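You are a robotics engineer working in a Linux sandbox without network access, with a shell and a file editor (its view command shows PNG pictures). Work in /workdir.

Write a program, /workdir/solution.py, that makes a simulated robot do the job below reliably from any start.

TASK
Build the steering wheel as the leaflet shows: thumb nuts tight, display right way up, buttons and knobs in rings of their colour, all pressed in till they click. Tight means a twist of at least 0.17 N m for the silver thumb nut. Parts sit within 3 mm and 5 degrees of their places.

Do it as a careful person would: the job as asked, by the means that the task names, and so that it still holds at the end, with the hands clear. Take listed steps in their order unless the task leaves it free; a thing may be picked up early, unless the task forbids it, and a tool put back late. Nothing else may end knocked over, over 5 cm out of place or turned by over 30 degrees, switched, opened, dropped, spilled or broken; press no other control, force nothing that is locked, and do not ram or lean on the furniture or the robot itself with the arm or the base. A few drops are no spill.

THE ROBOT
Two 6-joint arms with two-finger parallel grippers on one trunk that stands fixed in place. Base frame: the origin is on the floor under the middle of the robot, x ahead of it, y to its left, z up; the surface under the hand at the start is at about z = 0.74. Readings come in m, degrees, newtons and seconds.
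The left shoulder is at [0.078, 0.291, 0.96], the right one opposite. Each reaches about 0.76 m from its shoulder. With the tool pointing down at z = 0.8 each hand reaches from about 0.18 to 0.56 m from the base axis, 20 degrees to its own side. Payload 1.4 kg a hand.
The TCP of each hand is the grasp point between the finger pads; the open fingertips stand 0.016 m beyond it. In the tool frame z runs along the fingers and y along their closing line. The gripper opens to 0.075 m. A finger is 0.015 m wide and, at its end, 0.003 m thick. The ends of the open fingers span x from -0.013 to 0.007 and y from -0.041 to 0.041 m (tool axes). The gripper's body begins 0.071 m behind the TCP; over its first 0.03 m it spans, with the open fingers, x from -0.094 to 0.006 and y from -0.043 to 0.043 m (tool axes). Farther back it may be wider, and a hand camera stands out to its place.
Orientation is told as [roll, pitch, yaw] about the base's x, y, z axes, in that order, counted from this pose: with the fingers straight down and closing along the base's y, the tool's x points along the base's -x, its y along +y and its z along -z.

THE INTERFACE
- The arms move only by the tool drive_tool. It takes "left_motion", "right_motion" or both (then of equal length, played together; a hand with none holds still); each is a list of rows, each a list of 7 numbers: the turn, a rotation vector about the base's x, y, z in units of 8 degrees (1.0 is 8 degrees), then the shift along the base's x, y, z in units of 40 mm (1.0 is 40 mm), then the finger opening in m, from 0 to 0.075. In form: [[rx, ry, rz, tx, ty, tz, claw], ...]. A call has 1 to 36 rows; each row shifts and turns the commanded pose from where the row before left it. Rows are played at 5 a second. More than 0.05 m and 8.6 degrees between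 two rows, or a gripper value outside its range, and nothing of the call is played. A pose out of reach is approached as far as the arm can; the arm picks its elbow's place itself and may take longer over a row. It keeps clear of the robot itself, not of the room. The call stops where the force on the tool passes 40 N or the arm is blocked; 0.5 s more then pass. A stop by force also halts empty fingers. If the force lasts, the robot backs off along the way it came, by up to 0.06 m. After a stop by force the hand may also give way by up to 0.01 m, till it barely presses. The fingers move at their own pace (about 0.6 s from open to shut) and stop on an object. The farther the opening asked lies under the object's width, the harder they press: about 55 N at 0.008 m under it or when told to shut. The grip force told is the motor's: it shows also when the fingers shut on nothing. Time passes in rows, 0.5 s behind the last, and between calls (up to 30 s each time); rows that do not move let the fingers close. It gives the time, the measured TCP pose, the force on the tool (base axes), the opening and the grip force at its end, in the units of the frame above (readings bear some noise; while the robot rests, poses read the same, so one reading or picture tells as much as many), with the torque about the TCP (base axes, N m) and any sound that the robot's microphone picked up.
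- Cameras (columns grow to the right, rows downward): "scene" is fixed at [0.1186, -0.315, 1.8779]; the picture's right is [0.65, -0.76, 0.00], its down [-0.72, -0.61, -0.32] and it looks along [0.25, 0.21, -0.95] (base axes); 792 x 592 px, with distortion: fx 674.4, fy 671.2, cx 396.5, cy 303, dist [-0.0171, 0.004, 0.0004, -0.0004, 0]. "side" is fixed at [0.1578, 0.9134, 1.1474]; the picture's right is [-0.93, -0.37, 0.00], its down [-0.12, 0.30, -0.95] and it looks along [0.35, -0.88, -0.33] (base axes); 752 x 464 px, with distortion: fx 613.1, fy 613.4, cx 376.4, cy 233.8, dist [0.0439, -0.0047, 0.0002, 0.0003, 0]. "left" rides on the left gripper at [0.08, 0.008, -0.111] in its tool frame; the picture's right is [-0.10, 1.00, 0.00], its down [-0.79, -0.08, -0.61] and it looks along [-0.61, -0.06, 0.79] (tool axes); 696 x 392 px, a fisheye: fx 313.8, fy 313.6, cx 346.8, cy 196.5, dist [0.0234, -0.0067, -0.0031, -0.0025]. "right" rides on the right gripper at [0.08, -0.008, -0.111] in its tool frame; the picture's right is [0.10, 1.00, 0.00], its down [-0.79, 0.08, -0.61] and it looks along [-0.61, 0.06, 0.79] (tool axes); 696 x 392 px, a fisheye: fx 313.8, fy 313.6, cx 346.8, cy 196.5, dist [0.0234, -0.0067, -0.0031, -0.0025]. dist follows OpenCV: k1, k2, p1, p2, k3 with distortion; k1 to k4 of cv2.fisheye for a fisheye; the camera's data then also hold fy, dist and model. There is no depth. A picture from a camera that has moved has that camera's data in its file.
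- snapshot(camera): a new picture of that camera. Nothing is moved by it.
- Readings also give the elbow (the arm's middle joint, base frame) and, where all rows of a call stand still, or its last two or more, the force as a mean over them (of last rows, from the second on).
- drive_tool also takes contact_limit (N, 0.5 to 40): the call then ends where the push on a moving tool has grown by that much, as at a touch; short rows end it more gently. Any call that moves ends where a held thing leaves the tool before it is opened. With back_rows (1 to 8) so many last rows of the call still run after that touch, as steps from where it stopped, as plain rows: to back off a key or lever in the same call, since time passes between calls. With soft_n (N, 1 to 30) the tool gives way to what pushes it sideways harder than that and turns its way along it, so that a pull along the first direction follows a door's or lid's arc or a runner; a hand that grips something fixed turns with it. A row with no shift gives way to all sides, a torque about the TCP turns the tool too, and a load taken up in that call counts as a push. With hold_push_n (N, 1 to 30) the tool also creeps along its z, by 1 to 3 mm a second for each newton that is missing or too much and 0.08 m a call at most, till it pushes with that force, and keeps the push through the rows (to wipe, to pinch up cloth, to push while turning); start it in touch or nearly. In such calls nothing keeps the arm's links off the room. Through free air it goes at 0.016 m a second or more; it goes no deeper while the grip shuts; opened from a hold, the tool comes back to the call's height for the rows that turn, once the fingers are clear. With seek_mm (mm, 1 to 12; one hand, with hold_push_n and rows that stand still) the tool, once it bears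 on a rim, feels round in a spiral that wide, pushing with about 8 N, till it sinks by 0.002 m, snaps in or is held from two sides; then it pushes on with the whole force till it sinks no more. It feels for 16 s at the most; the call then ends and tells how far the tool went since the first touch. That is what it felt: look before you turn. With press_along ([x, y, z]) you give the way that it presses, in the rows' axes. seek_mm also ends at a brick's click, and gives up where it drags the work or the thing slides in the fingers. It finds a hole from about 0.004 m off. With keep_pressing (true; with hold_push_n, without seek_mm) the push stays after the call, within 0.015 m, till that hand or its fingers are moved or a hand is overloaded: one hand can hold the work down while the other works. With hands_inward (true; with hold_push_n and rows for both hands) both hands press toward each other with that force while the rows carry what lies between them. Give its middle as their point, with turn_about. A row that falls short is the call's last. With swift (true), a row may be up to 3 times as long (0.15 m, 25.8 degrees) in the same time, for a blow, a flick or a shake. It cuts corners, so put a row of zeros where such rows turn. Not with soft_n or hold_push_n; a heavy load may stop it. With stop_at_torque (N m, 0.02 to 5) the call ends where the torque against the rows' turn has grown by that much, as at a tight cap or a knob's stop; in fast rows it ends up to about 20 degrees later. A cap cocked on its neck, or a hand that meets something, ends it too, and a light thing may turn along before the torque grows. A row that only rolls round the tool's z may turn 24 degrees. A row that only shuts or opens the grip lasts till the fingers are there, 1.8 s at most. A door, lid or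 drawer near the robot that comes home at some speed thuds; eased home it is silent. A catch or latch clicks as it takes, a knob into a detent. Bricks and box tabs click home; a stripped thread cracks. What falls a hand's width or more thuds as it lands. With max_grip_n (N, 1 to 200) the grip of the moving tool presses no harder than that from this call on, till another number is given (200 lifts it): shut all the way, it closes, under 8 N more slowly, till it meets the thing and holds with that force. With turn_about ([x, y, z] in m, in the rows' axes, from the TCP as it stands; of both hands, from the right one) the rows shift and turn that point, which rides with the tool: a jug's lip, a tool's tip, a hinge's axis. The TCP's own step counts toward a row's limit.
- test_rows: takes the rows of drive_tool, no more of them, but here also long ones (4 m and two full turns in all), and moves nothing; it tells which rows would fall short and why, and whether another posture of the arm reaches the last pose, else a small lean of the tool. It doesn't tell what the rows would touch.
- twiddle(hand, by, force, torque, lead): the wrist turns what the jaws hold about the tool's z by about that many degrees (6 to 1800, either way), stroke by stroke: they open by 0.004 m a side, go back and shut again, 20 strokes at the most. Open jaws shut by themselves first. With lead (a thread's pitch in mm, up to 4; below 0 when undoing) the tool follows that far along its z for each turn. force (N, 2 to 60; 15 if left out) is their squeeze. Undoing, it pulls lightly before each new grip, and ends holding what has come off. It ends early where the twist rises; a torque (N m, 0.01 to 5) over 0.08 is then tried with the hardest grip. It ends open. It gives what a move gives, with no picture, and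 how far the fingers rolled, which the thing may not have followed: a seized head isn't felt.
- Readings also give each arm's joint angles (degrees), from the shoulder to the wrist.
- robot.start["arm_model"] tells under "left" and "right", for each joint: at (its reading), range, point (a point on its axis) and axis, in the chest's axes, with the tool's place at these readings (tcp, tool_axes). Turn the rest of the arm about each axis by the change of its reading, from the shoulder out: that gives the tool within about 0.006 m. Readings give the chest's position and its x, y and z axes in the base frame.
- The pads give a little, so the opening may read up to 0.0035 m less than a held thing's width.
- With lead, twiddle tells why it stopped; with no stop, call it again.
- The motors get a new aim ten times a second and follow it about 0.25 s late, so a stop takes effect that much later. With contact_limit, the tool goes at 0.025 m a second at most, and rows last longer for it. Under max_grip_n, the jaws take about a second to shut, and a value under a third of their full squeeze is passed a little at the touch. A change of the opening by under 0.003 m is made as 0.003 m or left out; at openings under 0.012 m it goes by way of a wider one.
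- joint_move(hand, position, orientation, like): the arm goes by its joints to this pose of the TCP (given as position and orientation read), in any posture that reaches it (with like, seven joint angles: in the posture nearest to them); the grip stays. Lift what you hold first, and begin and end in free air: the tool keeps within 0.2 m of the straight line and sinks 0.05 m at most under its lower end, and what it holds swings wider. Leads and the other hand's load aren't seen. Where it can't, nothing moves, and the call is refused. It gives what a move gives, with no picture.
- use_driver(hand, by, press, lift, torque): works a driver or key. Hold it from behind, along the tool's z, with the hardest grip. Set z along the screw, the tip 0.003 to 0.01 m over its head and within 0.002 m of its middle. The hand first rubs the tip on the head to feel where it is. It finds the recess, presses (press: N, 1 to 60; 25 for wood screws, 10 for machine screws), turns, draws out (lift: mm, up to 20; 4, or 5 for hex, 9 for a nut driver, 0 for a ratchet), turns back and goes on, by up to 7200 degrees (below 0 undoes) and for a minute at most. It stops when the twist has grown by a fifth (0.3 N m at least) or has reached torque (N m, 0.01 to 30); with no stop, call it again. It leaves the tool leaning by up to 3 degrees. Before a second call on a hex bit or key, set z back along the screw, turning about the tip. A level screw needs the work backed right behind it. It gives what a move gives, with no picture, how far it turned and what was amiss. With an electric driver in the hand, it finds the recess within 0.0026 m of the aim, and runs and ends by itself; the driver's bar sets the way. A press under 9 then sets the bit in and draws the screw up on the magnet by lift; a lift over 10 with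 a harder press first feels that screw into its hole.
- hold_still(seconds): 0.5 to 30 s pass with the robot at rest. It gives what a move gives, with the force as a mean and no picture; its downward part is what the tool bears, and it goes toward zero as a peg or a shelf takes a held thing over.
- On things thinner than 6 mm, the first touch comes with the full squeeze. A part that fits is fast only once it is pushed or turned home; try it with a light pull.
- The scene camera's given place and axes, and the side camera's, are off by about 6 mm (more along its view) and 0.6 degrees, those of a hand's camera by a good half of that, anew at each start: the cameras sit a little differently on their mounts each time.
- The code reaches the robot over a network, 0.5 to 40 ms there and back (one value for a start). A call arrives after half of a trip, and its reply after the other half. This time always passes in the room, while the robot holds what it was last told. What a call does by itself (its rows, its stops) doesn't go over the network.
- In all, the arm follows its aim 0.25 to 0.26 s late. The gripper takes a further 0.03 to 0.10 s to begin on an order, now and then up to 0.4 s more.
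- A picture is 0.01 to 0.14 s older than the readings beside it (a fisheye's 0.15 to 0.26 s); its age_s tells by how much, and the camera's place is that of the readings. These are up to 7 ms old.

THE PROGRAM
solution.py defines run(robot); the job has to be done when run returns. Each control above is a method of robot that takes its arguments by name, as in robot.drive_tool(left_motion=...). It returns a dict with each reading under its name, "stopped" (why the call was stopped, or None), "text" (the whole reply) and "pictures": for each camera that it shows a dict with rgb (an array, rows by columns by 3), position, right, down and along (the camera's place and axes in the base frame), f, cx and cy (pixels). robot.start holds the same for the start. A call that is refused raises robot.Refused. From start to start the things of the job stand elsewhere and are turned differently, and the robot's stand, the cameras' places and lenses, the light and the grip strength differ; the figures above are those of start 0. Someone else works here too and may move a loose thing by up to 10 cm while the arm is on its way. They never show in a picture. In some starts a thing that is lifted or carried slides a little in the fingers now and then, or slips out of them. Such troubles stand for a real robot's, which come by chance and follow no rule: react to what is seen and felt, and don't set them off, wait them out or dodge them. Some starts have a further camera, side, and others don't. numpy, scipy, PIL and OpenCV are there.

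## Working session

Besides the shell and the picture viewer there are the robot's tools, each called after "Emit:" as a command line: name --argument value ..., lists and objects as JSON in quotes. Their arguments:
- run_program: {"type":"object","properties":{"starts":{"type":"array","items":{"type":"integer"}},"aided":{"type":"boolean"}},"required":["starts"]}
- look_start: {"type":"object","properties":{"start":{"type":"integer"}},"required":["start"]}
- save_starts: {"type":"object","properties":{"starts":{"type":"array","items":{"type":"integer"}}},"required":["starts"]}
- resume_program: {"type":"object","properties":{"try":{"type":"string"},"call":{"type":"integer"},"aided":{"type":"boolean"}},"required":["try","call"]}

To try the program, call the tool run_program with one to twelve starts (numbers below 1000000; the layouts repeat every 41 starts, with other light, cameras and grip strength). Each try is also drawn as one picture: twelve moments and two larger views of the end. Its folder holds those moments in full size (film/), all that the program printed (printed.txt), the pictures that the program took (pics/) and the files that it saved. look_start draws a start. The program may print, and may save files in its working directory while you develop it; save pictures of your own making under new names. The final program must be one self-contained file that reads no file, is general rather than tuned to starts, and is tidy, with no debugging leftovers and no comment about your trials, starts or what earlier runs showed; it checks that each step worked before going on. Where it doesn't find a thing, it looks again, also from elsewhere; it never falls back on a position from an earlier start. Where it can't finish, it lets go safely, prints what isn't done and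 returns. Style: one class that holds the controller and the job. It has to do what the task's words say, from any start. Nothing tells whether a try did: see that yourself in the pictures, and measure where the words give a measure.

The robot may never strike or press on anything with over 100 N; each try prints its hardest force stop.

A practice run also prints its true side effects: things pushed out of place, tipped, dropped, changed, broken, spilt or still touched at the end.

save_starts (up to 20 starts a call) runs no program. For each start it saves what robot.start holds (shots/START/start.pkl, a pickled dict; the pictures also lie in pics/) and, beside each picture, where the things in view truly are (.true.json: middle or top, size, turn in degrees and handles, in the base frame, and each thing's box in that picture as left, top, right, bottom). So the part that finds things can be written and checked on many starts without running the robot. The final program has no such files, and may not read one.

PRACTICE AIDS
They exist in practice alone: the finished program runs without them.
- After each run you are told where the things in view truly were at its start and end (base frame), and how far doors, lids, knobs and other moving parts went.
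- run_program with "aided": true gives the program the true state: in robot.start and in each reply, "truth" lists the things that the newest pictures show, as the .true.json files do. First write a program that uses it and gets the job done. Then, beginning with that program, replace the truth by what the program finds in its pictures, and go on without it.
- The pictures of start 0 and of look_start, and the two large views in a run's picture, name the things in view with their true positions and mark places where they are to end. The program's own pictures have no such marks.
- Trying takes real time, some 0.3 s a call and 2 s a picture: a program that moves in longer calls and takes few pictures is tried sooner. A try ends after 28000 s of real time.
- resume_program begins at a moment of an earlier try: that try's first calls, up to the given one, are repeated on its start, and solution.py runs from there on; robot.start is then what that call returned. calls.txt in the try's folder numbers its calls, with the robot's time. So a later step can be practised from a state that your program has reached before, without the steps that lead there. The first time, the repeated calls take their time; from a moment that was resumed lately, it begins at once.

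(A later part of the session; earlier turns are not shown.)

Emit:
run_program --starts '[120,122,161,163,121,202,204]' --aided true

```text
start 120: the program ran to its end; ended at 196 s after 89 calls; force stops 0; side effects: none; picture: runs/041_start120/film.png
truly, at the start (base frame, m): shift paddle bar middle [0.413, 0.159, 0.764], turned -86.0 degrees; wheel spacer middle [0.679, -0.133, 0.747], turned 36.0 degrees; steering wheel plate middle [0.64, 0.174, 0.764], turned -92.0 degrees; clamp plate middle [0.366, -0.383, 0.744], turned -178.0 degrees; silver thumb nut middle [0.475, -0.082, 0.746], turned 54.0 degrees; silver thumb nut middle [0.468, -0.16, 0.746], turned -69.0 degrees; silver thumb nut middle [0.466, -0.273, 0.746], turned -12.0 degrees; red push button middle [0.421, -0.257, 0.749], turned -92.0 degrees; yellow push button middle [0.333, 0.045, 0.749], turned 172.0 degrees; white push button middle [0.357, -0.318, 0.749], turned 84.0 degrees; green push button middle [0.338, -0.106, 0.749], turned 19.0 degrees; orange push button middle [0.319, -0.168, 0.749], turned -75.0 degrees; blue push button middle [0.388, -0.121, 0.758], turned -90.0 degrees; purple rotary knob middle [0.617, -0.475, 0.755], turned -93.0 degrees; gold rotary knob middle [0.509, -0.578, 0.751], turned 22.0 degrees; dash display middle [0.682, -0.509, 0.756], turned -93.0 degrees
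truly, at the end (base frame, m): shift paddle bar middle [0.413, 0.159, 0.764], turned -86.0 degrees; wheel spacer middle [0.679, -0.133, 0.747], turned 36.0 degrees; steering wheel plate middle [0.64, 0.174, 0.764], turned -92.0 degrees; clamp plate middle [0.366, -0.383, 0.744], turned -178.0 degrees; silver thumb nut middle [0.475, -0.082, 0.746], turned 54.0 degrees; silver thumb nut middle [0.468, -0.16, 0.746], turned -69.0 degrees; silver thumb nut middle [0.466, -0.273, 0.746], turned -12.0 degrees; red push button middle [0.421, -0.257, 0.749], turned -92.0 degrees; yellow push button middle [0.333, 0.045, 0.749], turned 172.0 degrees; white push button middle [0.357, -0.318, 0.749], turned 84.0 degrees; green push button middle [0.338, -0.106, 0.749], turned 19.0 degrees; orange push button middle [0.319, -0.168, 0.749], turned -75.0 degrees; blue push button middle [0.388, -0.121, 0.758], turned -90.0 degrees; purple rotary knob middle [0.401, -0.322, 0.751], turned -71.0 degrees; gold rotary knob middle [0.509, -0.578, 0.751], turned 22.0 degrees; dash display middle [0.493, 0.128, 0.752], turned 61.0 degrees
Not done: paddle bar, spacer, wheel plate, clamp plate, thumb nut 1, thumb nut 2, thumb nut 3, white button, blue button, yellow button, orange button, red button, green button, purple knob, gold knob, display, left grip, right grip.

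start 122: the program ran to its end; ended at 197 s after 89 calls; force stops 0; side effects: none; picture: runs/041_start122/film.png
truly, at the start (base frame, m): shift paddle bar middle [0.381, 0.287, 0.764], turned -92.0 degrees; wheel spacer middle [0.467, -0.333, 0.747], turned 36.0 degrees; steering wheel plate middle [0.595, 0.311, 0.764], turned -101.0 degrees; clamp plate middle [0.386, -0.475, 0.744], turned 84.0 degrees; silver thumb nut middle [0.472, -0.112, 0.746], turned -104.0 degrees; silver thumb nut middle [0.461, 0.075, 0.746], turned -120.0 degrees; silver thumb nut middle [0.474, -0.236, 0.746], turned -130.0 degrees; red push button middle [0.388, -0.069, 0.758], turned -90.0 degrees; yellow push button middle [0.363, 0.157, 0.749], turned -101.0 degrees; white push button middle [0.43, -0.126, 0.749], turned 79.0 degrees; green push button middle [0.328, 0.063, 0.749], turned -115.0 degrees; orange push button middle [0.413, -0.241, 0.749], turned -73.0 degrees; blue push button middle [0.438, -0.06, 0.749], turned -79.0 degrees; purple rotary knob middle [0.636, -0.397, 0.755], turned -89.0 degrees; gold rotary knob middle [0.542, -0.504, 0.751], turned -52.0 degrees; dash display middle [0.704, -0.425, 0.756], turned -89.0 degrees
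truly, at the end (base frame, m): shift paddle bar middle [0.381, 0.287, 0.764], turned -92.0 degrees; wheel spacer middle [0.467, -0.333, 0.747], turned 36.0 degrees; steering wheel plate middle [0.595, 0.311, 0.764], turned -101.0 degrees; clamp plate middle [0.386, -0.475, 0.744], turned 84.0 degrees; silver thumb nut middle [0.472, -0.112, 0.746], turned -104.0 degrees; silver thumb nut middle [0.461, 0.075, 0.746], turned -120.0 degrees; silver thumb nut middle [0.474, -0.236, 0.746], turned -130.0 degrees; red push button middle [0.388, -0.069, 0.758], turned -90.0 degrees; yellow push button middle [0.363, 0.157, 0.749], turned -101.0 degrees; white push button middle [0.43, -0.126, 0.749], turned 79.0 degrees; green push button middle [0.328, 0.063, 0.749], turned -115.0 degrees; orange push button middle [0.413, -0.241, 0.749], turned -73.0 degrees; blue push button middle [0.438, -0.06, 0.749], turned -79.0 degrees; purple rotary knob middle [0.553, -0.327, 0.751], turned -77.0 degrees; gold rotary knob middle [0.542, -0.504, 0.751], turned -52.0 degrees; dash display middle [0.454, -0.418, 0.752], turned -120.0 degrees
Not done: paddle bar, spacer, wheel plate, clamp plate, thumb nut 1, thumb nut 2, thumb nut 3, white button, blue button, yellow button, orange button, red button, green button, purple knob, gold knob, display, left grip, right grip.

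start 161: the program ran to its end; ended at 265 s after 123 calls; force stops 0; side effects: none; picture: runs/041_start161/film.png
truly, at the start (base frame, m): shift paddle bar middle [0.413, 0.159, 0.764], turned -86.0 degrees; wheel spacer middle [0.679, -0.133, 0.747], turned 36.0 degrees; steering wheel plate middle [0.64, 0.174, 0.764], turned -92.0 degrees; clamp plate middle [0.366, -0.383, 0.744], turned -178.0 degrees; silver thumb nut middle [0.475, -0.082, 0.746], turned 54.0 degrees; silver thumb nut middle [0.468, -0.16, 0.746], turned -69.0 degrees; silver thumb nut middle [0.466, -0.273, 0.746], turned -12.0 degrees; red push button middle [0.421, -0.257, 0.749], turned -92.0 degrees; yellow push button middle [0.333, 0.045, 0.749], turned 172.0 degrees; white push button middle [0.357, -0.318, 0.749], turned 84.0 degrees; green push button middle [0.338, -0.106, 0.749], turned 19.0 degrees; orange push button middle [0.319, -0.168, 0.749], turned -75.0 degrees; blue push button middle [0.388, -0.121, 0.758], turned -90.0 degrees; purple rotary knob middle [0.617, -0.475, 0.755], turned -93.0 degrees; gold rotary knob middle [0.509, -0.578, 0.751], turned 22.0 degrees; dash display middle [0.682, -0.509, 0.756], turned -93.0 degrees
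truly, at the end (base frame, m): shift paddle bar middle [0.413, 0.159, 0.764], turned -86.0 degrees; wheel spacer middle [0.679, -0.133, 0.747], turned 36.0 degrees; steering wheel plate middle [0.64, 0.174, 0.764], turned -92.0 degrees; clamp plate middle [0.366, -0.383, 0.744], turned -178.0 degrees; silver thumb nut middle [0.475, -0.082, 0.746], turned 54.0 degrees; silver thumb nut middle [0.468, -0.16, 0.746], turned -69.0 degrees; silver thumb nut middle [0.466, -0.273, 0.746], turned -12.0 degrees; red push button middle [0.421, -0.257, 0.749], turned -92.0 degrees; yellow push button middle [0.333, 0.045, 0.749], turned 172.0 degrees; white push button middle [0.357, -0.318, 0.749], turned 84.0 degrees; green push button middle [0.338, -0.106, 0.749], turned 19.0 degrees; orange push button middle [0.319, -0.168, 0.749], turned -75.0 degrees; blue push button middle [0.388, -0.121, 0.758], turned -90.0 degrees; purple rotary knob middle [0.401, -0.326, 0.751], turned -76.0 degrees; gold rotary knob middle [0.509, -0.578, 0.751], turned 22.0 degrees; dash display middle [0.497, 0.202, 0.752], turned 20.0 degrees
Not done: paddle bar, spacer, wheel plate, clamp plate, thumb nut 1, thumb nut 2, thumb nut 3, white button, blue button, yellow button, orange button, red button, green button, purple knob, gold knob, display, left grip, right grip.

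start 163: the program ran to its end; ended at 198 s after 91 calls; force stops 0; side effects: none; picture: runs/041_start163/film.png
truly, at the start (base frame, m): shift paddle bar middle [0.381, 0.287, 0.764], turned -92.0 degrees; wheel spacer middle [0.467, -0.333, 0.747], turned 36.0 degrees; steering wheel plate middle [0.595, 0.311, 0.764], turned -101.0 degrees; clamp plate middle [0.386, -0.475, 0.744], turned 84.0 degrees; silver thumb nut middle [0.472, -0.112, 0.746], turned -104.0 degrees; silver thumb nut middle [0.461, 0.075, 0.746], turned -120.0 degrees; silver thumb nut middle [0.474, -0.236, 0.746], turned -130.0 degrees; red push button middle [0.388, -0.069, 0.758], turned -90.0 degrees; yellow push button middle [0.363, 0.157, 0.749], turned -101.0 degrees; white push button middle [0.43, -0.126, 0.749], turned 79.0 degrees; green push button middle [0.328, 0.063, 0.749], turned -115.0 degrees; orange push button middle [0.413, -0.241, 0.749], turned -73.0 degrees; blue push button middle [0.438, -0.06, 0.749], turned -79.0 degrees; purple rotary knob middle [0.636, -0.397, 0.755], turned -89.0 degrees; gold rotary knob middle [0.542, -0.504, 0.751], turned -52.0 degrees; dash display middle [0.704, -0.425, 0.756], turned -89.0 degrees
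truly, at the end (base frame, m): shift paddle bar middle [0.381, 0.287, 0.764], turned -92.0 degrees; wheel spacer middle [0.467, -0.333, 0.747], turned 36.0 degrees; steering wheel plate middle [0.595, 0.311, 0.764], turned -101.0 degrees; clamp plate middle [0.386, -0.475, 0.744], turned 84.0 degrees; silver thumb nut middle [0.472, -0.112, 0.746], turned -104.0 degrees; silver thumb nut middle [0.461, 0.075, 0.746], turned -120.0 degrees; silver thumb nut middle [0.474, -0.236, 0.746], turned -130.0 degrees; red push button middle [0.388, -0.069, 0.758], turned -90.0 degrees; yellow push button middle [0.363, 0.157, 0.749], turned -101.0 degrees; white push button middle [0.43, -0.126, 0.749], turned 79.0 degrees; green push button middle [0.328, 0.063, 0.749], turned -115.0 degrees; orange push button middle [0.413, -0.241, 0.749], turned -73.0 degrees; blue push button middle [0.438, -0.06, 0.749], turned -79.0 degrees; purple rotary knob middle [0.555, -0.326, 0.751], turned -77.0 degrees; gold rotary knob middle [0.542, -0.504, 0.751], turned -52.0 degrees; dash display middle [0.469, -0.445, 0.752], turned -120.0 degrees
Not done: paddle bar, spacer, wheel plate, clamp plate, thumb nut 1, thumb nut 2, thumb nut 3, white button, blue button, yellow button, orange button, red button, green button, purple knob, gold knob, display, left grip, right grip.

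start 121: the program ran to its end; ended at 230 s after 106 calls; force stops 0; side effects: none; picture: runs/041_start121/film.png
truly, at the start (base frame, m): shift paddle bar middle [0.45, 0.254, 0.764], turned -82.0 degrees; wheel spacer middle [0.708, -0.09, 0.747], turned 174.0 degrees; steering wheel plate middle [0.646, 0.154, 0.764], turned -96.0 degrees; clamp plate middle [0.38, -0.257, 0.744], turned 170.0 degrees; silver thumb nut middle [0.487, 0.007, 0.746], turned 173.0 degrees; silver thumb nut middle [0.471, -0.042, 0.746], turned -99.0 degrees; silver thumb nut middle [0.467, -0.123, 0.746], turned -36.0 degrees; red push button middle [0.316, -0.06, 0.749], turned -140.0 degrees; yellow push button middle [0.436, 0.102, 0.749], turned -74.0 degrees; white push button middle [0.339, -0.165, 0.749], turned -93.0 degrees; green push button middle [0.388, 0.027, 0.758], turned -90.0 degrees; orange push button middle [0.506, -0.239, 0.749], turned 133.0 degrees; blue push button middle [0.444, 0.03, 0.749], turned -150.0 degrees; purple rotary knob middle [0.467, -0.313, 0.751], turned 126.0 degrees; gold rotary knob middle [0.51, -0.489, 0.751], turned 61.0 degrees; dash display middle [0.698, -0.36, 0.756], turned -73.0 degrees
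truly, at the end (base frame, m): shift paddle bar middle [0.45, 0.254, 0.764], turned -82.0 degrees; wheel spacer middle [0.708, -0.09, 0.747], turned 174.0 degrees; steering wheel plate middle [0.646, 0.154, 0.764], turned -96.0 degrees; clamp plate middle [0.38, -0.257, 0.744], turned 170.0 degrees; silver thumb nut middle [0.487, 0.007, 0.746], turned 173.0 degrees; silver thumb nut middle [0.471, -0.042, 0.746], turned -99.0 degrees; silver thumb nut middle [0.467, -0.123, 0.746], turned -36.0 degrees; red push button middle [0.316, -0.06, 0.749], turned -140.0 degrees; yellow push button middle [0.436, 0.102, 0.749], turned -74.0 degrees; white push button middle [0.339, -0.165, 0.749], turned -93.0 degrees; green push button middle [0.388, 0.027, 0.758], turned -90.0 degrees; orange push button middle [0.506, -0.239, 0.749], turned 133.0 degrees; blue push button middle [0.444, 0.03, 0.749], turned -150.0 degrees; purple rotary knob middle [0.467, -0.313, 0.751], turned 126.0 degrees; gold rotary knob middle [0.51, -0.489, 0.751], turned 61.0 degrees; dash display middle [0.517, -0.405, 0.752], turned -99.0 degrees
Not done: paddle bar, spacer, wheel plate, clamp plate, thumb nut 1, thumb nut 2, thumb nut 3, white button, blue button, yellow button, orange button, red button, green button, purple knob, gold knob, display, left grip, right grip.

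start 202: the program ran to its end; ended at 261 s after 119 calls; force stops 0; side effects: none; picture: runs/041_start202/film.png
truly, at the start (base frame, m): shift paddle bar middle [0.413, 0.159, 0.764], turned -86.0 degrees; wheel spacer middle [0.679, -0.133, 0.747], turned 36.0 degrees; steering wheel plate middle [0.64, 0.174, 0.764], turned -92.0 degrees; clamp plate middle [0.366, -0.383, 0.744], turned -178.0 degrees; silver thumb nut middle [0.475, -0.082, 0.746], turned 54.0 degrees; silver thumb nut middle [0.468, -0.16, 0.746], turned -69.0 degrees; silver thumb nut middle [0.466, -0.273, 0.746], turned -12.0 degrees; red push button middle [0.421, -0.257, 0.749], turned -92.0 degrees; yellow push button middle [0.333, 0.045, 0.749], turned 172.0 degrees; white push button middle [0.357, -0.318, 0.749], turned 84.0 degrees; green push button middle [0.338, -0.106, 0.749], turned 19.0 degrees; orange push button middle [0.319, -0.168, 0.749], turned -75.0 degrees; blue push button middle [0.388, -0.121, 0.758], turned -90.0 degrees; purple rotary knob middle [0.617, -0.475, 0.755], turned -93.0 degrees; gold rotary knob middle [0.509, -0.578, 0.751], turned 22.0 degrees; dash display middle [0.682, -0.509, 0.756], turned -93.0 degrees
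truly, at the end (base frame, m): shift paddle bar middle [0.413, 0.159, 0.764], turned -86.0 degrees; wheel spacer middle [0.679, -0.133, 0.747], turned 36.0 degrees; steering wheel plate middle [0.64, 0.174, 0.764], turned -92.0 degrees; clamp plate middle [0.366, -0.383, 0.744], turned -178.0 degrees; silver thumb nut middle [0.475, -0.082, 0.746], turned 54.0 degrees; silver thumb nut middle [0.468, -0.16, 0.746], turned -69.0 degrees; silver thumb nut middle [0.466, -0.273, 0.746], turned -12.0 degrees; red push button middle [0.421, -0.257, 0.749], turned -92.0 degrees; yellow push button middle [0.333, 0.045, 0.749], turned 172.0 degrees; white push button middle [0.357, -0.318, 0.749], turned 84.0 degrees; green push button middle [0.338, -0.106, 0.749], turned 19.0 degrees; orange push button middle [0.319, -0.168, 0.749], turned -75.0 degrees; blue push button middle [0.388, -0.121, 0.758], turned -90.0 degrees; purple rotary knob middle [0.502, -0.323, 0.751], turned -71.0 degrees; gold rotary knob middle [0.509, -0.578, 0.751], turned 22.0 degrees; dash display middle [0.505, 0.131, 0.752], turned 0.0 degrees
Not done: paddle bar, spacer, wheel plate, clamp plate, thumb nut 1, thumb nut 2, thumb nut 3, white button, blue button, yellow button, orange button, red button, green button, purple knob, gold knob, display, left grip, right grip.

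start 204: the program ran to its end; ended at 186 s after 86 calls; force stops 0; side effects: none; picture: runs/041_start204/film.png
truly, at the start (base frame, m): shift paddle bar middle [0.381, 0.287, 0.764], turned -92.0 degrees; wheel spacer middle [0.467, -0.333, 0.747], turned 36.0 degrees; steering wheel plate middle [0.595, 0.311, 0.764], turned -101.0 degrees; clamp plate middle [0.386, -0.475, 0.744], turned 84.0 degrees; silver thumb nut middle [0.472, -0.112, 0.746], turned -104.0 degrees; silver thumb nut middle [0.461, 0.075, 0.746], turned -120.0 degrees; silver thumb nut middle [0.474, -0.236, 0.746], turned -130.0 degrees; red push button middle [0.388, -0.069, 0.758], turned -90.0 degrees; yellow push button middle [0.363, 0.157, 0.749], turned -101.0 degrees; white push button middle [0.43, -0.126, 0.749], turned 79.0 degrees; green push button middle [0.328, 0.063, 0.749], turned -115.0 degrees; orange push button middle [0.413, -0.241, 0.749], turned -73.0 degrees; blue push button middle [0.438, -0.06, 0.749], turned -79.0 degrees; purple rotary knob middle [0.636, -0.397, 0.755], turned -89.0 degrees; gold rotary knob middle [0.542, -0.504, 0.751], turned -52.0 degrees; dash display middle [0.704, -0.425, 0.756], turned -89.0 degrees
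truly, at the end (base frame, m): shift paddle bar middle [0.381, 0.287, 0.764], turned -92.0 degrees; wheel spacer middle [0.467, -0.333, 0.747], turned 36.0 degrees; steering wheel plate middle [0.595, 0.311, 0.764], turned -101.0 degrees; clamp plate middle [0.386, -0.475, 0.744], turned 84.0 degrees; silver thumb nut middle [0.472, -0.112, 0.746], turned -104.0 degrees; silver thumb nut middle [0.461, 0.075, 0.746], turned -120.0 degrees; silver thumb nut middle [0.474, -0.236, 0.746], turned -130.0 degrees; red push button middle [0.388, -0.069, 0.758], turned -90.0 degrees; yellow push button middle [0.363, 0.157, 0.749], turned -101.0 degrees; white push button middle [0.43, -0.126, 0.749], turned 79.0 degrees; green push button middle [0.328, 0.063, 0.749], turned -115.0 degrees; orange push button middle [0.413, -0.241, 0.749], turned -73.0 degrees; blue push button middle [0.438, -0.06, 0.749], turned -79.0 degrees; purple rotary knob middle [0.561, -0.324, 0.751], turned -78.0 degrees; gold rotary knob middle [0.542, -0.504, 0.751], turned -52.0 degrees; dash display middle [0.471, -0.484, 0.752], turned -120.0 degrees
Not done: paddle bar, spacer, wheel plate, clamp plate, thumb nut 1, thumb nut 2, thumb nut 3, white button, blue button, yellow button, orange button, red button, green button, purple knob, gold knob, display, left grip, right grip.
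```

```bash
cd /workdir; for s in 120 161 202 122 163 204 121; do echo "--- $s"; grep "====\|TROUBLE\|plan ->\|plan_dra\|TRAY\|plan_load" runs/041_start$s/log.txt | cut -c1-200; done
```

```text
--- 120
[3] ==== purple knob aside t8
[3]   plan -> right cost 0.90 tool [ 616 -485  771  -14   28    0] rel pitch 28 w22.0 relay
[20]   plan -> right cost 0.88 tool [ 616 -476  771  -20   28    0] rel pitch 28 w22.0 relay
[33]   plan_load -> sqTrue w20.8 place [ 400 -324  748    0    0] tool [ 397 -324  766    0   27    0]
[41] TRAY [ 656.8 -448.7  739.7  -92.6    0.1] display [ 685.9 -510.2  752.   -92.6    0. ]
[41] ==== display aside t103
[41]   plan -> right cost 6.30 tool [ 681 -505  773  -66   49   12] rel pitch 50 w53.0 ROUGH -26 12
[47]   plan -> right cost 6.32 tool [ 682 -505  773  -66   49   12] rel pitch 50 w53.0 ROUGH -26 12
[47]   plan_draw -> tray right tool [ 711 -499  782  -75   30   40] move [-36.   12.1  -0. ] board [ 656.7 -448.9  739.6  -92.6    0.1]
[61] TRAY [ 620.4 -436.8  739.6  -92.6    0.1] display [ 650.1 -498.3  751.9  -92.5    0.3]
[61] ==== display aside t139
[61]   plan -> right cost 4.06 tool [ 648 -492  771  -78   49    8] rel pitch 49 w48.8 ROUGH -14 8
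[65]   plan -> right cost 4.27 tool [ 630 -493  772  -90   49   12] rel pitch 50 w47.1 ROUGH -11 12
[65]   plan_draw -> None
[78]   plan_load -> sqTrue w46.4 place [490 126 748  60   0] tool [489 126 769  71  48  10]
[88] TRAY [ 613.6 -435.3  739.4 -101.5    0.2] display [489.5 126.2 748.   60.1   0.1]
--- 161
[48] ==== purple knob aside t120
[48]   plan -> right cost 0.86 tool [ 613 -472  771  -22   28    0] rel pitch 28 w22.0 relay
[54]   plan -> right cost 0.88 tool [ 614 -473  771  -13   28    0] rel pitch 28 w22.0 relay
[67]   plan_load -> sqTrue w20.9 place [ 400 -324  748    0    0] tool [ 396 -324  767    0   28    0]
[75] TRAY [ 654.8 -445.6  739.8  -92.6    0.1] display [ 683.2 -506.7  752.   -93.     0. ]
[75] ==== display aside t170
[75]   plan -> right cost 6.36 tool [ 678 -501  773  -66   49   12] rel pitch 50 w53.1 ROUGH -26 12
[80]   plan -> right cost 6.07 tool [ 680 -502  773  -66   49   12] rel pitch 50 w53.0 ROUGH -26 12
[80]   plan_draw -> tray right tool [ 710 -491  780   90  -10  -40] move [-36.1  12.   -0. ] board [ 654.7 -445.8  739.7  -92.6    0.1]
[95] TRAY [ 618.4 -433.5  739.7  -92.6    0.3] display [ 648.2 -494.9  751.9  -92.6    0.5]
[95] ==== display aside t209
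[95]   plan -> right cost 4.01 tool [ 645 -488  773  -84   49   12] rel pitch 50 w46.5 ROUGH -8 12
[99]   plan -> right cost 3.64 tool [ 632 -490  770  -84   49    8] rel pitch 50 w46.6 ROUGH -8 8
[112]   plan_load -> sqFalse w45.7 place [490 198 748  20   0] tool [487 195 768  28  50   8]
[122] TRAY [ 605.3 -434.2  739.6  -95.1    0.3] display [489.8 198.4 748.1  20.    0.1]
--- 202
[48] ==== purple knob aside t122
[48]   plan -> right cost 0.89 tool [ 621 -478  771  -15   28    0] rel pitch 28 w22.0 relay
[54]   plan -> right cost 0.88 tool [ 621 -478  771  -18   28    0] rel pitch 28 w22.0 relay
[67]   plan_load -> sqTrue w20.5 place [ 508 -324  748    0    0] tool [ 505 -324  766    0   27    0]
[75] TRAY [ 661.8 -450.4  739.8  -93.     0.1] display [ 690.6 -513.5  752.   -92.9    0. ]
[75] ==== display aside t174
[75]   plan -> right cost 6.35 tool [ 686 -508  773  -66   49   12] rel pitch 50 w53.1 ROUGH -26 12
[79]   plan -> right cost 6.33 tool [ 687 -507  773  -66   49   12] rel pitch 50 w53.0 ROUGH -26 12
[79]   plan_draw -> tray right tool [ 717 -497  781   90  -10  -40] move [-36.   12.2  -0. ] board [ 661.6 -450.3  739.7  -93.     0.2]
[92] TRAY [ 625.2 -437.8  739.6  -93.     0.2] display [ 654.6 -499.8  752.1  -93.     0.5]
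[92] ==== display aside t208
[92]   plan -> right cost 4.04 tool [ 652 -493  773  -84   49   12] rel pitch 50 w46.8 ROUGH -9 12
[96]   plan -> right cost 3.74 tool [ 637 -496  774  -86   44   12] rel pitch 45 w46.9 relay
[108]   plan_load -> sqTrue w44.8 place [508 126 748   0   0] tool [503 124 771   7  44  11]
[118] TRAY [ 614.5 -437.1  739.6  -97.3    0.2] display [508.  126.5 748.3  -0.    0.1]
--- 122
[3] ==== purple knob aside t8
[3]   plan -> right cost 0.94 tool [ 636 -376  771  -19   28    0] rel pitch 28 w22.0 relay
[19]   plan -> right cost 0.90 tool [ 636 -390  771   -9   24    0] rel pitch 24 w22.0 relay
[32]   plan_load -> sqTrue w21.1 place [ 562 -324  748    0    0] tool [ 559 -324  768    0   22    0]
[39] TRAY [ 674.6 -359.9  739.8  -88.8    0.1] display [ 708.1 -418.8  752.   -88.4    0. ]
[39] ==== display aside t104
[39]   plan -> right cost 5.53 tool [ 703 -413  773  -66   49   12] rel pitch 50 w50.9 ROUGH -22 12
[45]   plan -> right cost 5.67 tool [ 705 -415  774  -66   44   12] rel pitch 45 w50.9 ROUGH -22 12
[45]   plan_draw -> tray right tool [ 733 -407  782  -90   10   40] move [-37.4   6.9  -0. ] board [ 675.  -360.4  739.8  -88.7    0.2]
[59] TRAY [ 637.3 -353.6  739.7  -88.8    0.3] display [ 671.4 -413.4  751.8  -88.3    0.1]
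[59] ==== display aside t141
[59]   plan -> right cost 3.20 tool [ 668 -409  774  -80   40   12] rel pitch 41 w46.9 relay
[64]   plan -> right cost 2.70 tool [ 642 -412  775  -91   24   12] rel pitch 27 w46.9 relay
[77]   plan_load -> sqTrue w45.5 place [ 454 -414  748 -120    0] tool [ 451 -413  772 -113   24   12]
[88] TRAY [ 622.9 -348.7  739.7  -99.3    0.3] display [ 454.2 -414.2  748.4 -120.     0.1]
--- 163
[3] ==== purple knob aside t8
[3]   plan -> right cost 0.93 tool [ 636 -387  771   -9   28    0] rel pitch 28 w22.0 relay
[21]   plan -> right cost 0.92 tool [ 638 -394  771   -6   24    0] rel pitch 24 w22.0 relay
[34]   plan_load -> sqTrue w21.8 place [ 562 -324  748    0    0] tool [ 557 -324  766    0   21    0]
[42] TRAY [ 675.4 -363.5  739.7  -88.6    0.2] display [ 708.9 -422.4  752.   -88.2    0. ]
[42] ==== display aside t108
[42]   plan -> right cost 5.50 tool [ 704 -417  773  -66   49   12] rel pitch 50 w50.8 ROUGH -22 12
[48]   plan -> right cost 5.68 tool [ 705 -418  773  -66   49   12] rel pitch 50 w50.8 ROUGH -22 12
[48]   plan_draw -> tray right tool [ 733 -410  781  -90   10   40] move [-37.3   7.1  -0. ] board [ 675.3 -363.8  739.7  -88.6    0.2]
[62] TRAY [ 637.3 -356.8  739.7  -88.7    0.3] display [ 671.5 -416.5  751.7  -88.4    0.2]
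[62] ==== display aside t144
[62]   plan -> right cost 3.36 tool [ 668 -410  773  -80   48   10] rel pitch 49 w46.7 relay
[67]   plan -> right cost 2.79 tool [ 643 -413  775  -91   24   12] rel pitch 27 w46.9 relay
[80]   plan_load -> sqTrue w44.5 place [ 472 -432  748 -120    0] tool [ 469 -441  765 -115   25    7]
[90] TRAY [ 624.3 -350.8  739.5  -99.2    0.3] display [ 472.2 -432.2  748.5 -120.     0.1]
--- 204
[3] ==== purple knob aside t8
[3]   plan -> right cost 0.98 tool [ 639 -400  771  -22   32    0] rel pitch 32 w22.0 relay
[19]   plan -> right cost 0.89 tool [ 638 -397  771   -9   24    0] rel pitch 24 w22.0 relay
[32]   plan_load -> sqTrue w21.3 place [ 562 -324  748    0    0] tool [ 558 -324  765    0   24    0]
[39] TRAY [ 676.  -366.7  739.8  -88.8    0.1] display [ 709.5 -425.9  752.   -88.9    0. ]
[39] ==== display aside t99
[39]   plan -> right cost 5.60 tool [ 705 -421  774  -66   44   12] rel pitch 45 w51.0 ROUGH -22 12
[45]   plan -> right cost 5.69 tool [ 706 -422  773  -66   49   12] rel pitch 50 w50.9 ROUGH -22 12
[45]   plan_draw -> tray right tool [ 734 -414  782  -90   10   40] move [-37.3   7.3  -0. ] board [ 676.2 -367.1  739.7  -88.7    0.2]
[58] TRAY [ 638.5 -360.   739.7  -88.9    0.2] display [ 672.6 -419.8  751.8  -88.4    0.2]
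[58] ==== display aside t133
[58]   plan -> right cost 2.86 tool [ 669 -415  774  -80   40   12] rel pitch 41 w46.9 relay
[62]   plan -> right cost 2.86 tool [ 654 -415  774  -88   36   12] rel pitch 38 w46.9 relay
[75]   plan_load -> sqTrue w44.8 place [ 472 -486  748 -120    0] tool [ 470 -483  772 -113   37   13]
[85] TRAY [ 632.6 -356.5  739.6  -96.3    0.3] display [ 472.2 -486.2  748.4 -120.     0.1]
--- 121
[59] TRAY [ 651.5 -311.8  740.   -72.9    0. ] display [ 701.4 -359.5  752.   -72.6    0. ]
[59] ==== display aside t139
[59]   plan -> right cost 4.71 tool [ 688 -331  773  -65   48   14] rel pitch 50 w47.5 relay
[65]   plan -> right cost 4.82 tool [ 689 -331  773  -64   48   14] rel pitch 50 w47.5 relay
[65]   plan_draw -> tray right tool [ 722 -345  781 -105    0   40] move [-36.8  -9.6  -0. ] board [ 653.6 -311.8  739.8  -72.6    0.1]
[78] TRAY [ 616.3 -321.5  739.8  -72.8    0.1] display [ 665.6 -369.7  751.9  -72.6    0.1]
[78] ==== display aside t178
[78]   plan -> right cost 3.53 tool [ 658 -354  774  -65   40   10] rel pitch 41 w46.7 relay
[82]   plan -> right cost 4.43 tool [ 664 -365  773  -74   40   14] rel pitch 42 w47.5 relay
[82]   plan_draw -> None
[95]   plan_load -> sqTrue w45.1 place [ 508 -396  748 -100    0] tool [ 506 -392  770  -90   39   16]
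[105] TRAY [ 630.3 -313.   739.7  -82.5    0.2] display [ 508.2 -396.2  748.5 -100.     0.1]
```

```bash
cd /workdir; dev/L 041 122 45 66 220; echo; dev/L 041 161 80 100 220
```

```text
[45] see r tray ok 0.88 n231 [1.7 0.8 0.8 -0.2 -0.1 0.2] sd [3.2 3.7 3.9 0.4 0.6 0.5] 
[45] see r display ok 0.98 n179 [0.1 -0.9 0.1 0.3 -0.1 0.3] sd [0.7 0.5 0.5 0.3 0.2 0.5] | true [704 -425 756] y-88 t0 bel-true [5.3 4.9 -0.2] y-88 t0
[45] plan -> right cost 5.67 tool [705 -415 774 -66 44 12] rel pitch 45 w50.9 ROUGH -22 12
[45] plan_draw -> tray right tool [733 -407 782 -90 10 40] move [-37.4 6.9 -0.] board [675. -360.4 739.8 -88.7 0.2]
[45] draw 
[46] d r n1 t117 [649 -395 851 -24 30 0] e49 F [0.5 -0.3 0.] tz 0.03 w0.0 g40 
[47] d r n14 t120 [702 -406 813 -89 11 39] e67 F [1.4 -0.7 -0.6] tz 0.0 w0.0 g40 
[48] see r display ok 0.98 n231 [-1.1 -4.5 2. 0.2 -0.4 -0.6] sd [3.3 4.4 5. 0.4 0.7 0.6] | true [704 -425 756] y-88 t0 bel-true [4.8 4.7 -0.2] y-88 t0
[49] d r n7 t123 [721 -407 806 -90 11 41] e62 {'contact_limit': 15} F [0.7 0.1 0.7] tz -0.01 w0.0 g40 
[50] see r display ok 0.98 n227 [-1.1 -0. -2.3 0.2 0.2 0.1] sd [1.6 1.9 2.6 0.3 0.4 0.3] | true [704 -425 756] y-88 t0 bel-true [4.7 4.7 -0.2] y-88 t0
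[51] d r n6 t125 [725 -408 791 -90 10 40] e58 {'contact_limit': 15} F [-2.6 0.5 0.6] tz 0.0 w0.0 g40 
[52] d r n8 t127 [733 -407 788 -90 10 41] e55 {'contact_limit': 15} F [-3.2 1.2 -0.1] tz 0.02 w0.0 g41 
[53] d r n4 t128 [732 -407 787 -90 10 40] e54 {'contact_limit': 15} F [-3.6 0.3 2.] tz -0.02 w0.0 g41 
[54] d r n8 t130 [733 -407 772 -91 9 40] e54 {'hold_push_n': 3} F [-1.7 0.3 1.9] tz 0.01 w0.0 g40 
[55] d r n6 t132 [735 -407 770 -91 9 41] e54 {'hold_push_n': 3} F [-0.5 0.2 3.] tz 0.0 w0.0 g40 
[56] d r n6 t134 [735 -407 769 -91 9 41] e54 {'hold_push_n': 3} F [-1.1 0.3 3.2] tz -0.02 w0.0 g40 
[57] d r n13 t137 [713 -404 770 -92 9 45] e73 {'hold_push_n': 4} F [4.1 -1. 3.5] tz -0.02 w0.0 g40 
[58] d r n7 t139 [701 -401 770 -92 9 46] e80 {'hold_push_n': 4} F [5. -1.1 4.3] tz 0.0 w0.0 g40 
[59] d r n6 t141 [658 -397 781 -92 9 42] e91 F [4.4 -0.6 1.4] tz -0.02 w0.0 g41 
[59] TRAY [637.3 -353.6 739.7 -88.8 0.3] display [671.4 -413.4 751.8 -88.3 0.1]
[59] ==== display aside t141
[59] plan -> right cost 3.20 tool [668 -409 774 -80 40 12] rel pitch 41 w46.9 relay
[60] d r n20 t147 [600 -433 834 18 29 -4] e71 F [0.6 -0.5 -0.6] tz 0.02 w75.1 g0 
[61] see r tray ok WIDE 0.36/0.68 n271 [-13.5 3.9 -1.6 -0.1 -0.5 -10.6] sd [8.8 9.1 4.4 0.5 0.7 4.] 
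[61] spot r display 1.03 p1.04 e0.99 r-1 [644 -413 752 -99 0] | true [641 -417 756] y-99 t0 bel-true [3. 3.5 -0.2] y-99 t0
[62] d r n12 t152 [599 -382 856 -40 20 -2] e48 F [-3.3 0. -0.2] tz 0.0 w75.1 g0 
[64] see r tray ok 0.87 n219 [3.5 -0.4 0.1 -0.3 -0.1 0.] sd [3.7 4.5 3.9 0.4 0.7 0.6] 
[64] see r display ok 0.98 n179 [-1.1 -0.3 -0.5 0.2 -0. -0.1] sd [0.7 0.6 0.6 0.3 0.2 0.4] | true [641 -417 756] y-99 t0 bel-true [4.1 3.8 -0.3] y-99 t0
[64] plan -> right cost 2.70 tool [642 -412 775 -91 24 12] rel pitch 27 w46.9 relay
[65] d r n1 t157 [599 -382 854 -40 20 -2] e48 F [0.1 -0.2 -0.1] tz 0.04 w58.0 g0 
[66] d r n11 t160 [627 -408 817 -91 23 10] e47 F [-0.9 0.2 1.3] tz 0.01 w58.0 g0 

[80] see r tray ok 0.91 n206 [1.1 -0. 1.1 -0.2 -0.2 0.] sd [3.7 4.3 4.5 0.4 0.6 0.5] 
[80] see r display ok 0.94 n153 [-1.5 -1.1 0.3 0.2 -0.2 0.] sd [0.9 0.5 0.6 0.3 0.2 0.6] | true [682 -509 756] y-93 t0 bel-true [2.8 1.8 -0.1] y-92 t0
[80] plan -> right cost 6.07 tool [680 -502 773 -66 49 12] rel pitch 50 w53.0 ROUGH -26 12
[80] plan_draw -> tray right tool [710 -491 780 90 -10 -40] move [-36.1 12. -0.] board [654.7 -445.8 739.7 -92.6 0.1]
[80] draw 
[81] d r n1 t183 [594 -452 876 -32 29 0] e55 F [2. -0.3 -0.3] tz 0.03 w0.0 g44 
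[82] d r n20 t188 [678 -492 817 89 -10 -39] e64 F [-2.1 -0.2 -0.1] tz -0.04 w0.0 g44 
[83] see r display ok 0.95 n226 [0.6 0.2 0.3 -0.8 -0.6 -0.1] sd [3.6 4.5 5.3 0.5 0.7 0.7] | true [682 -509 756] y-93 t0 bel-true [2.5 2. -0.1] y-92 t0
[84] d r n8 t190 [694 -491 799 90 -10 -40] e57 {'contact_limit': 15} F [-4.2 0.4 1.] tz -0.05 w0.0 g44 
[85] see r display ok 0.96 n253 [-0.3 0.3 0.3 -0.4 -0.4 -0.3] sd [1.9 2.4 3.1 0.4 0.5 0.4] | true [682 -509 756] y-93 t0 bel-true [2.3 2.1 -0.1] y-93 t0
[86] d r n5 t192 [703 -489 789 90 -10 -40] e54 {'contact_limit': 15} F [-4.5 0.3 1.3] tz -0.01 w0.0 g44 
[87] d r n7 t194 [712 -491 788 91 -11 -41] e50 {'contact_limit': 15} F [-3.1 0.6 0.5] tz 0.05 w0.0 g44 
[88] d r n5 t195 [712 -492 787 90 -11 -41] e48 {'contact_limit': 15} F [-4.1 1.1 0.9] tz 0.02 w0.0 g44 
[89] d r n4 t196 [709 -490 782 90 -10 -40] e49 {'contact_limit': 15} F [1.3 -0.1 -0.7] tz 0.01 w0.0 g44 
[90] d r n5 t198 [708 -491 782 90 -10 -40] e49 {'contact_limit': 15} F [0.9 -0.7 -0.8] tz -0.02 w0.0 g43 
[91] d r n8 t200 [710 -492 772 90 -10 -41] e49 {'hold_push_n': 3} F [-2.3 0.4 1.4] tz 0.06 w0.0 g43 
[92] d r n6 t202 [712 -492 771 90 -10 -41] e48 {'hold_push_n': 3} F [-2.7 0.6 3.] tz 0.01 w0.0 g44 
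[93] d r n13 t205 [689 -484 772 91 -12 -45] e69 {'hold_push_n': 4} F [4.4 -2.1 3.8] tz 0.01 w0.0 g44 
[94] d r n7 t207 [679 -481 772 91 -13 -46] e75 {'hold_push_n': 4} F [4.9 -2.4 4.2] tz -0.04 w0.0 g43 
[95] d r n6 t209 [637 -476 782 91 -12 -42] e88 F [2.7 -0.6 1.] tz 0.03 w0.0 g44 
[95] TRAY [618.4 -433.5 739.7 -92.6 0.3] display [648.2 -494.9 751.9 -92.6 0.5]
[95] ==== display aside t209
[95] plan -> right cost 4.01 tool [645 -488 773 -84 49 12] rel pitch 50 w46.5 ROUGH -8 12
[96] d r n16 t213 [574 -508 844 14 31 2] e56 F [-2.4 1.3 0.4] tz 0.03 w74.9 g0 
[97] see r tray ok 0.72/0.72 n287 [-13.2 -1.6 -0.5 0.4 0.1 -3.1] sd [8.7 9.2 4.2 0.5 0.6 4.] 
[97] spot r display 0.95 p0.98 e0.97 r-1 [633 -498 751 -92 0] | true [631 -498 756] y-92 t0 bel-true [2.4 0.2 -0.5] y-92 t0
[98] d r n10 t218 [568 -459 843 -33 30 2] e74 F [2.7 -0.7 0.4] tz -0.01 w74.9 g0 
[99] see r tray ok 0.89 n242 [1.6 0.4 1. -0.3 -0.1 0.1] sd [3.6 4.4 4.1 0.4 0.6 0.6] 
[99] see r display ok 0.94 n178 [-0.6 -1. 0.4 0.2 -0.3 0.2] sd [0.8 0.5 0.5 0.3 0.2 0.5] | true [631 -498 756] y-92 t0 bel-true [2.4 1.2 -0.4] y-92 t0
[99] plan -> right cost 3.64 tool [632 -490 770 -84 49 8] rel pitch 50 w46.6 ROUGH -8 8
[100] d r n1 t222 [566 -460 840 -33 29 2] e74 F [2.8 -1.2 -0.1] tz 0.02 w58.0 g0 
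```

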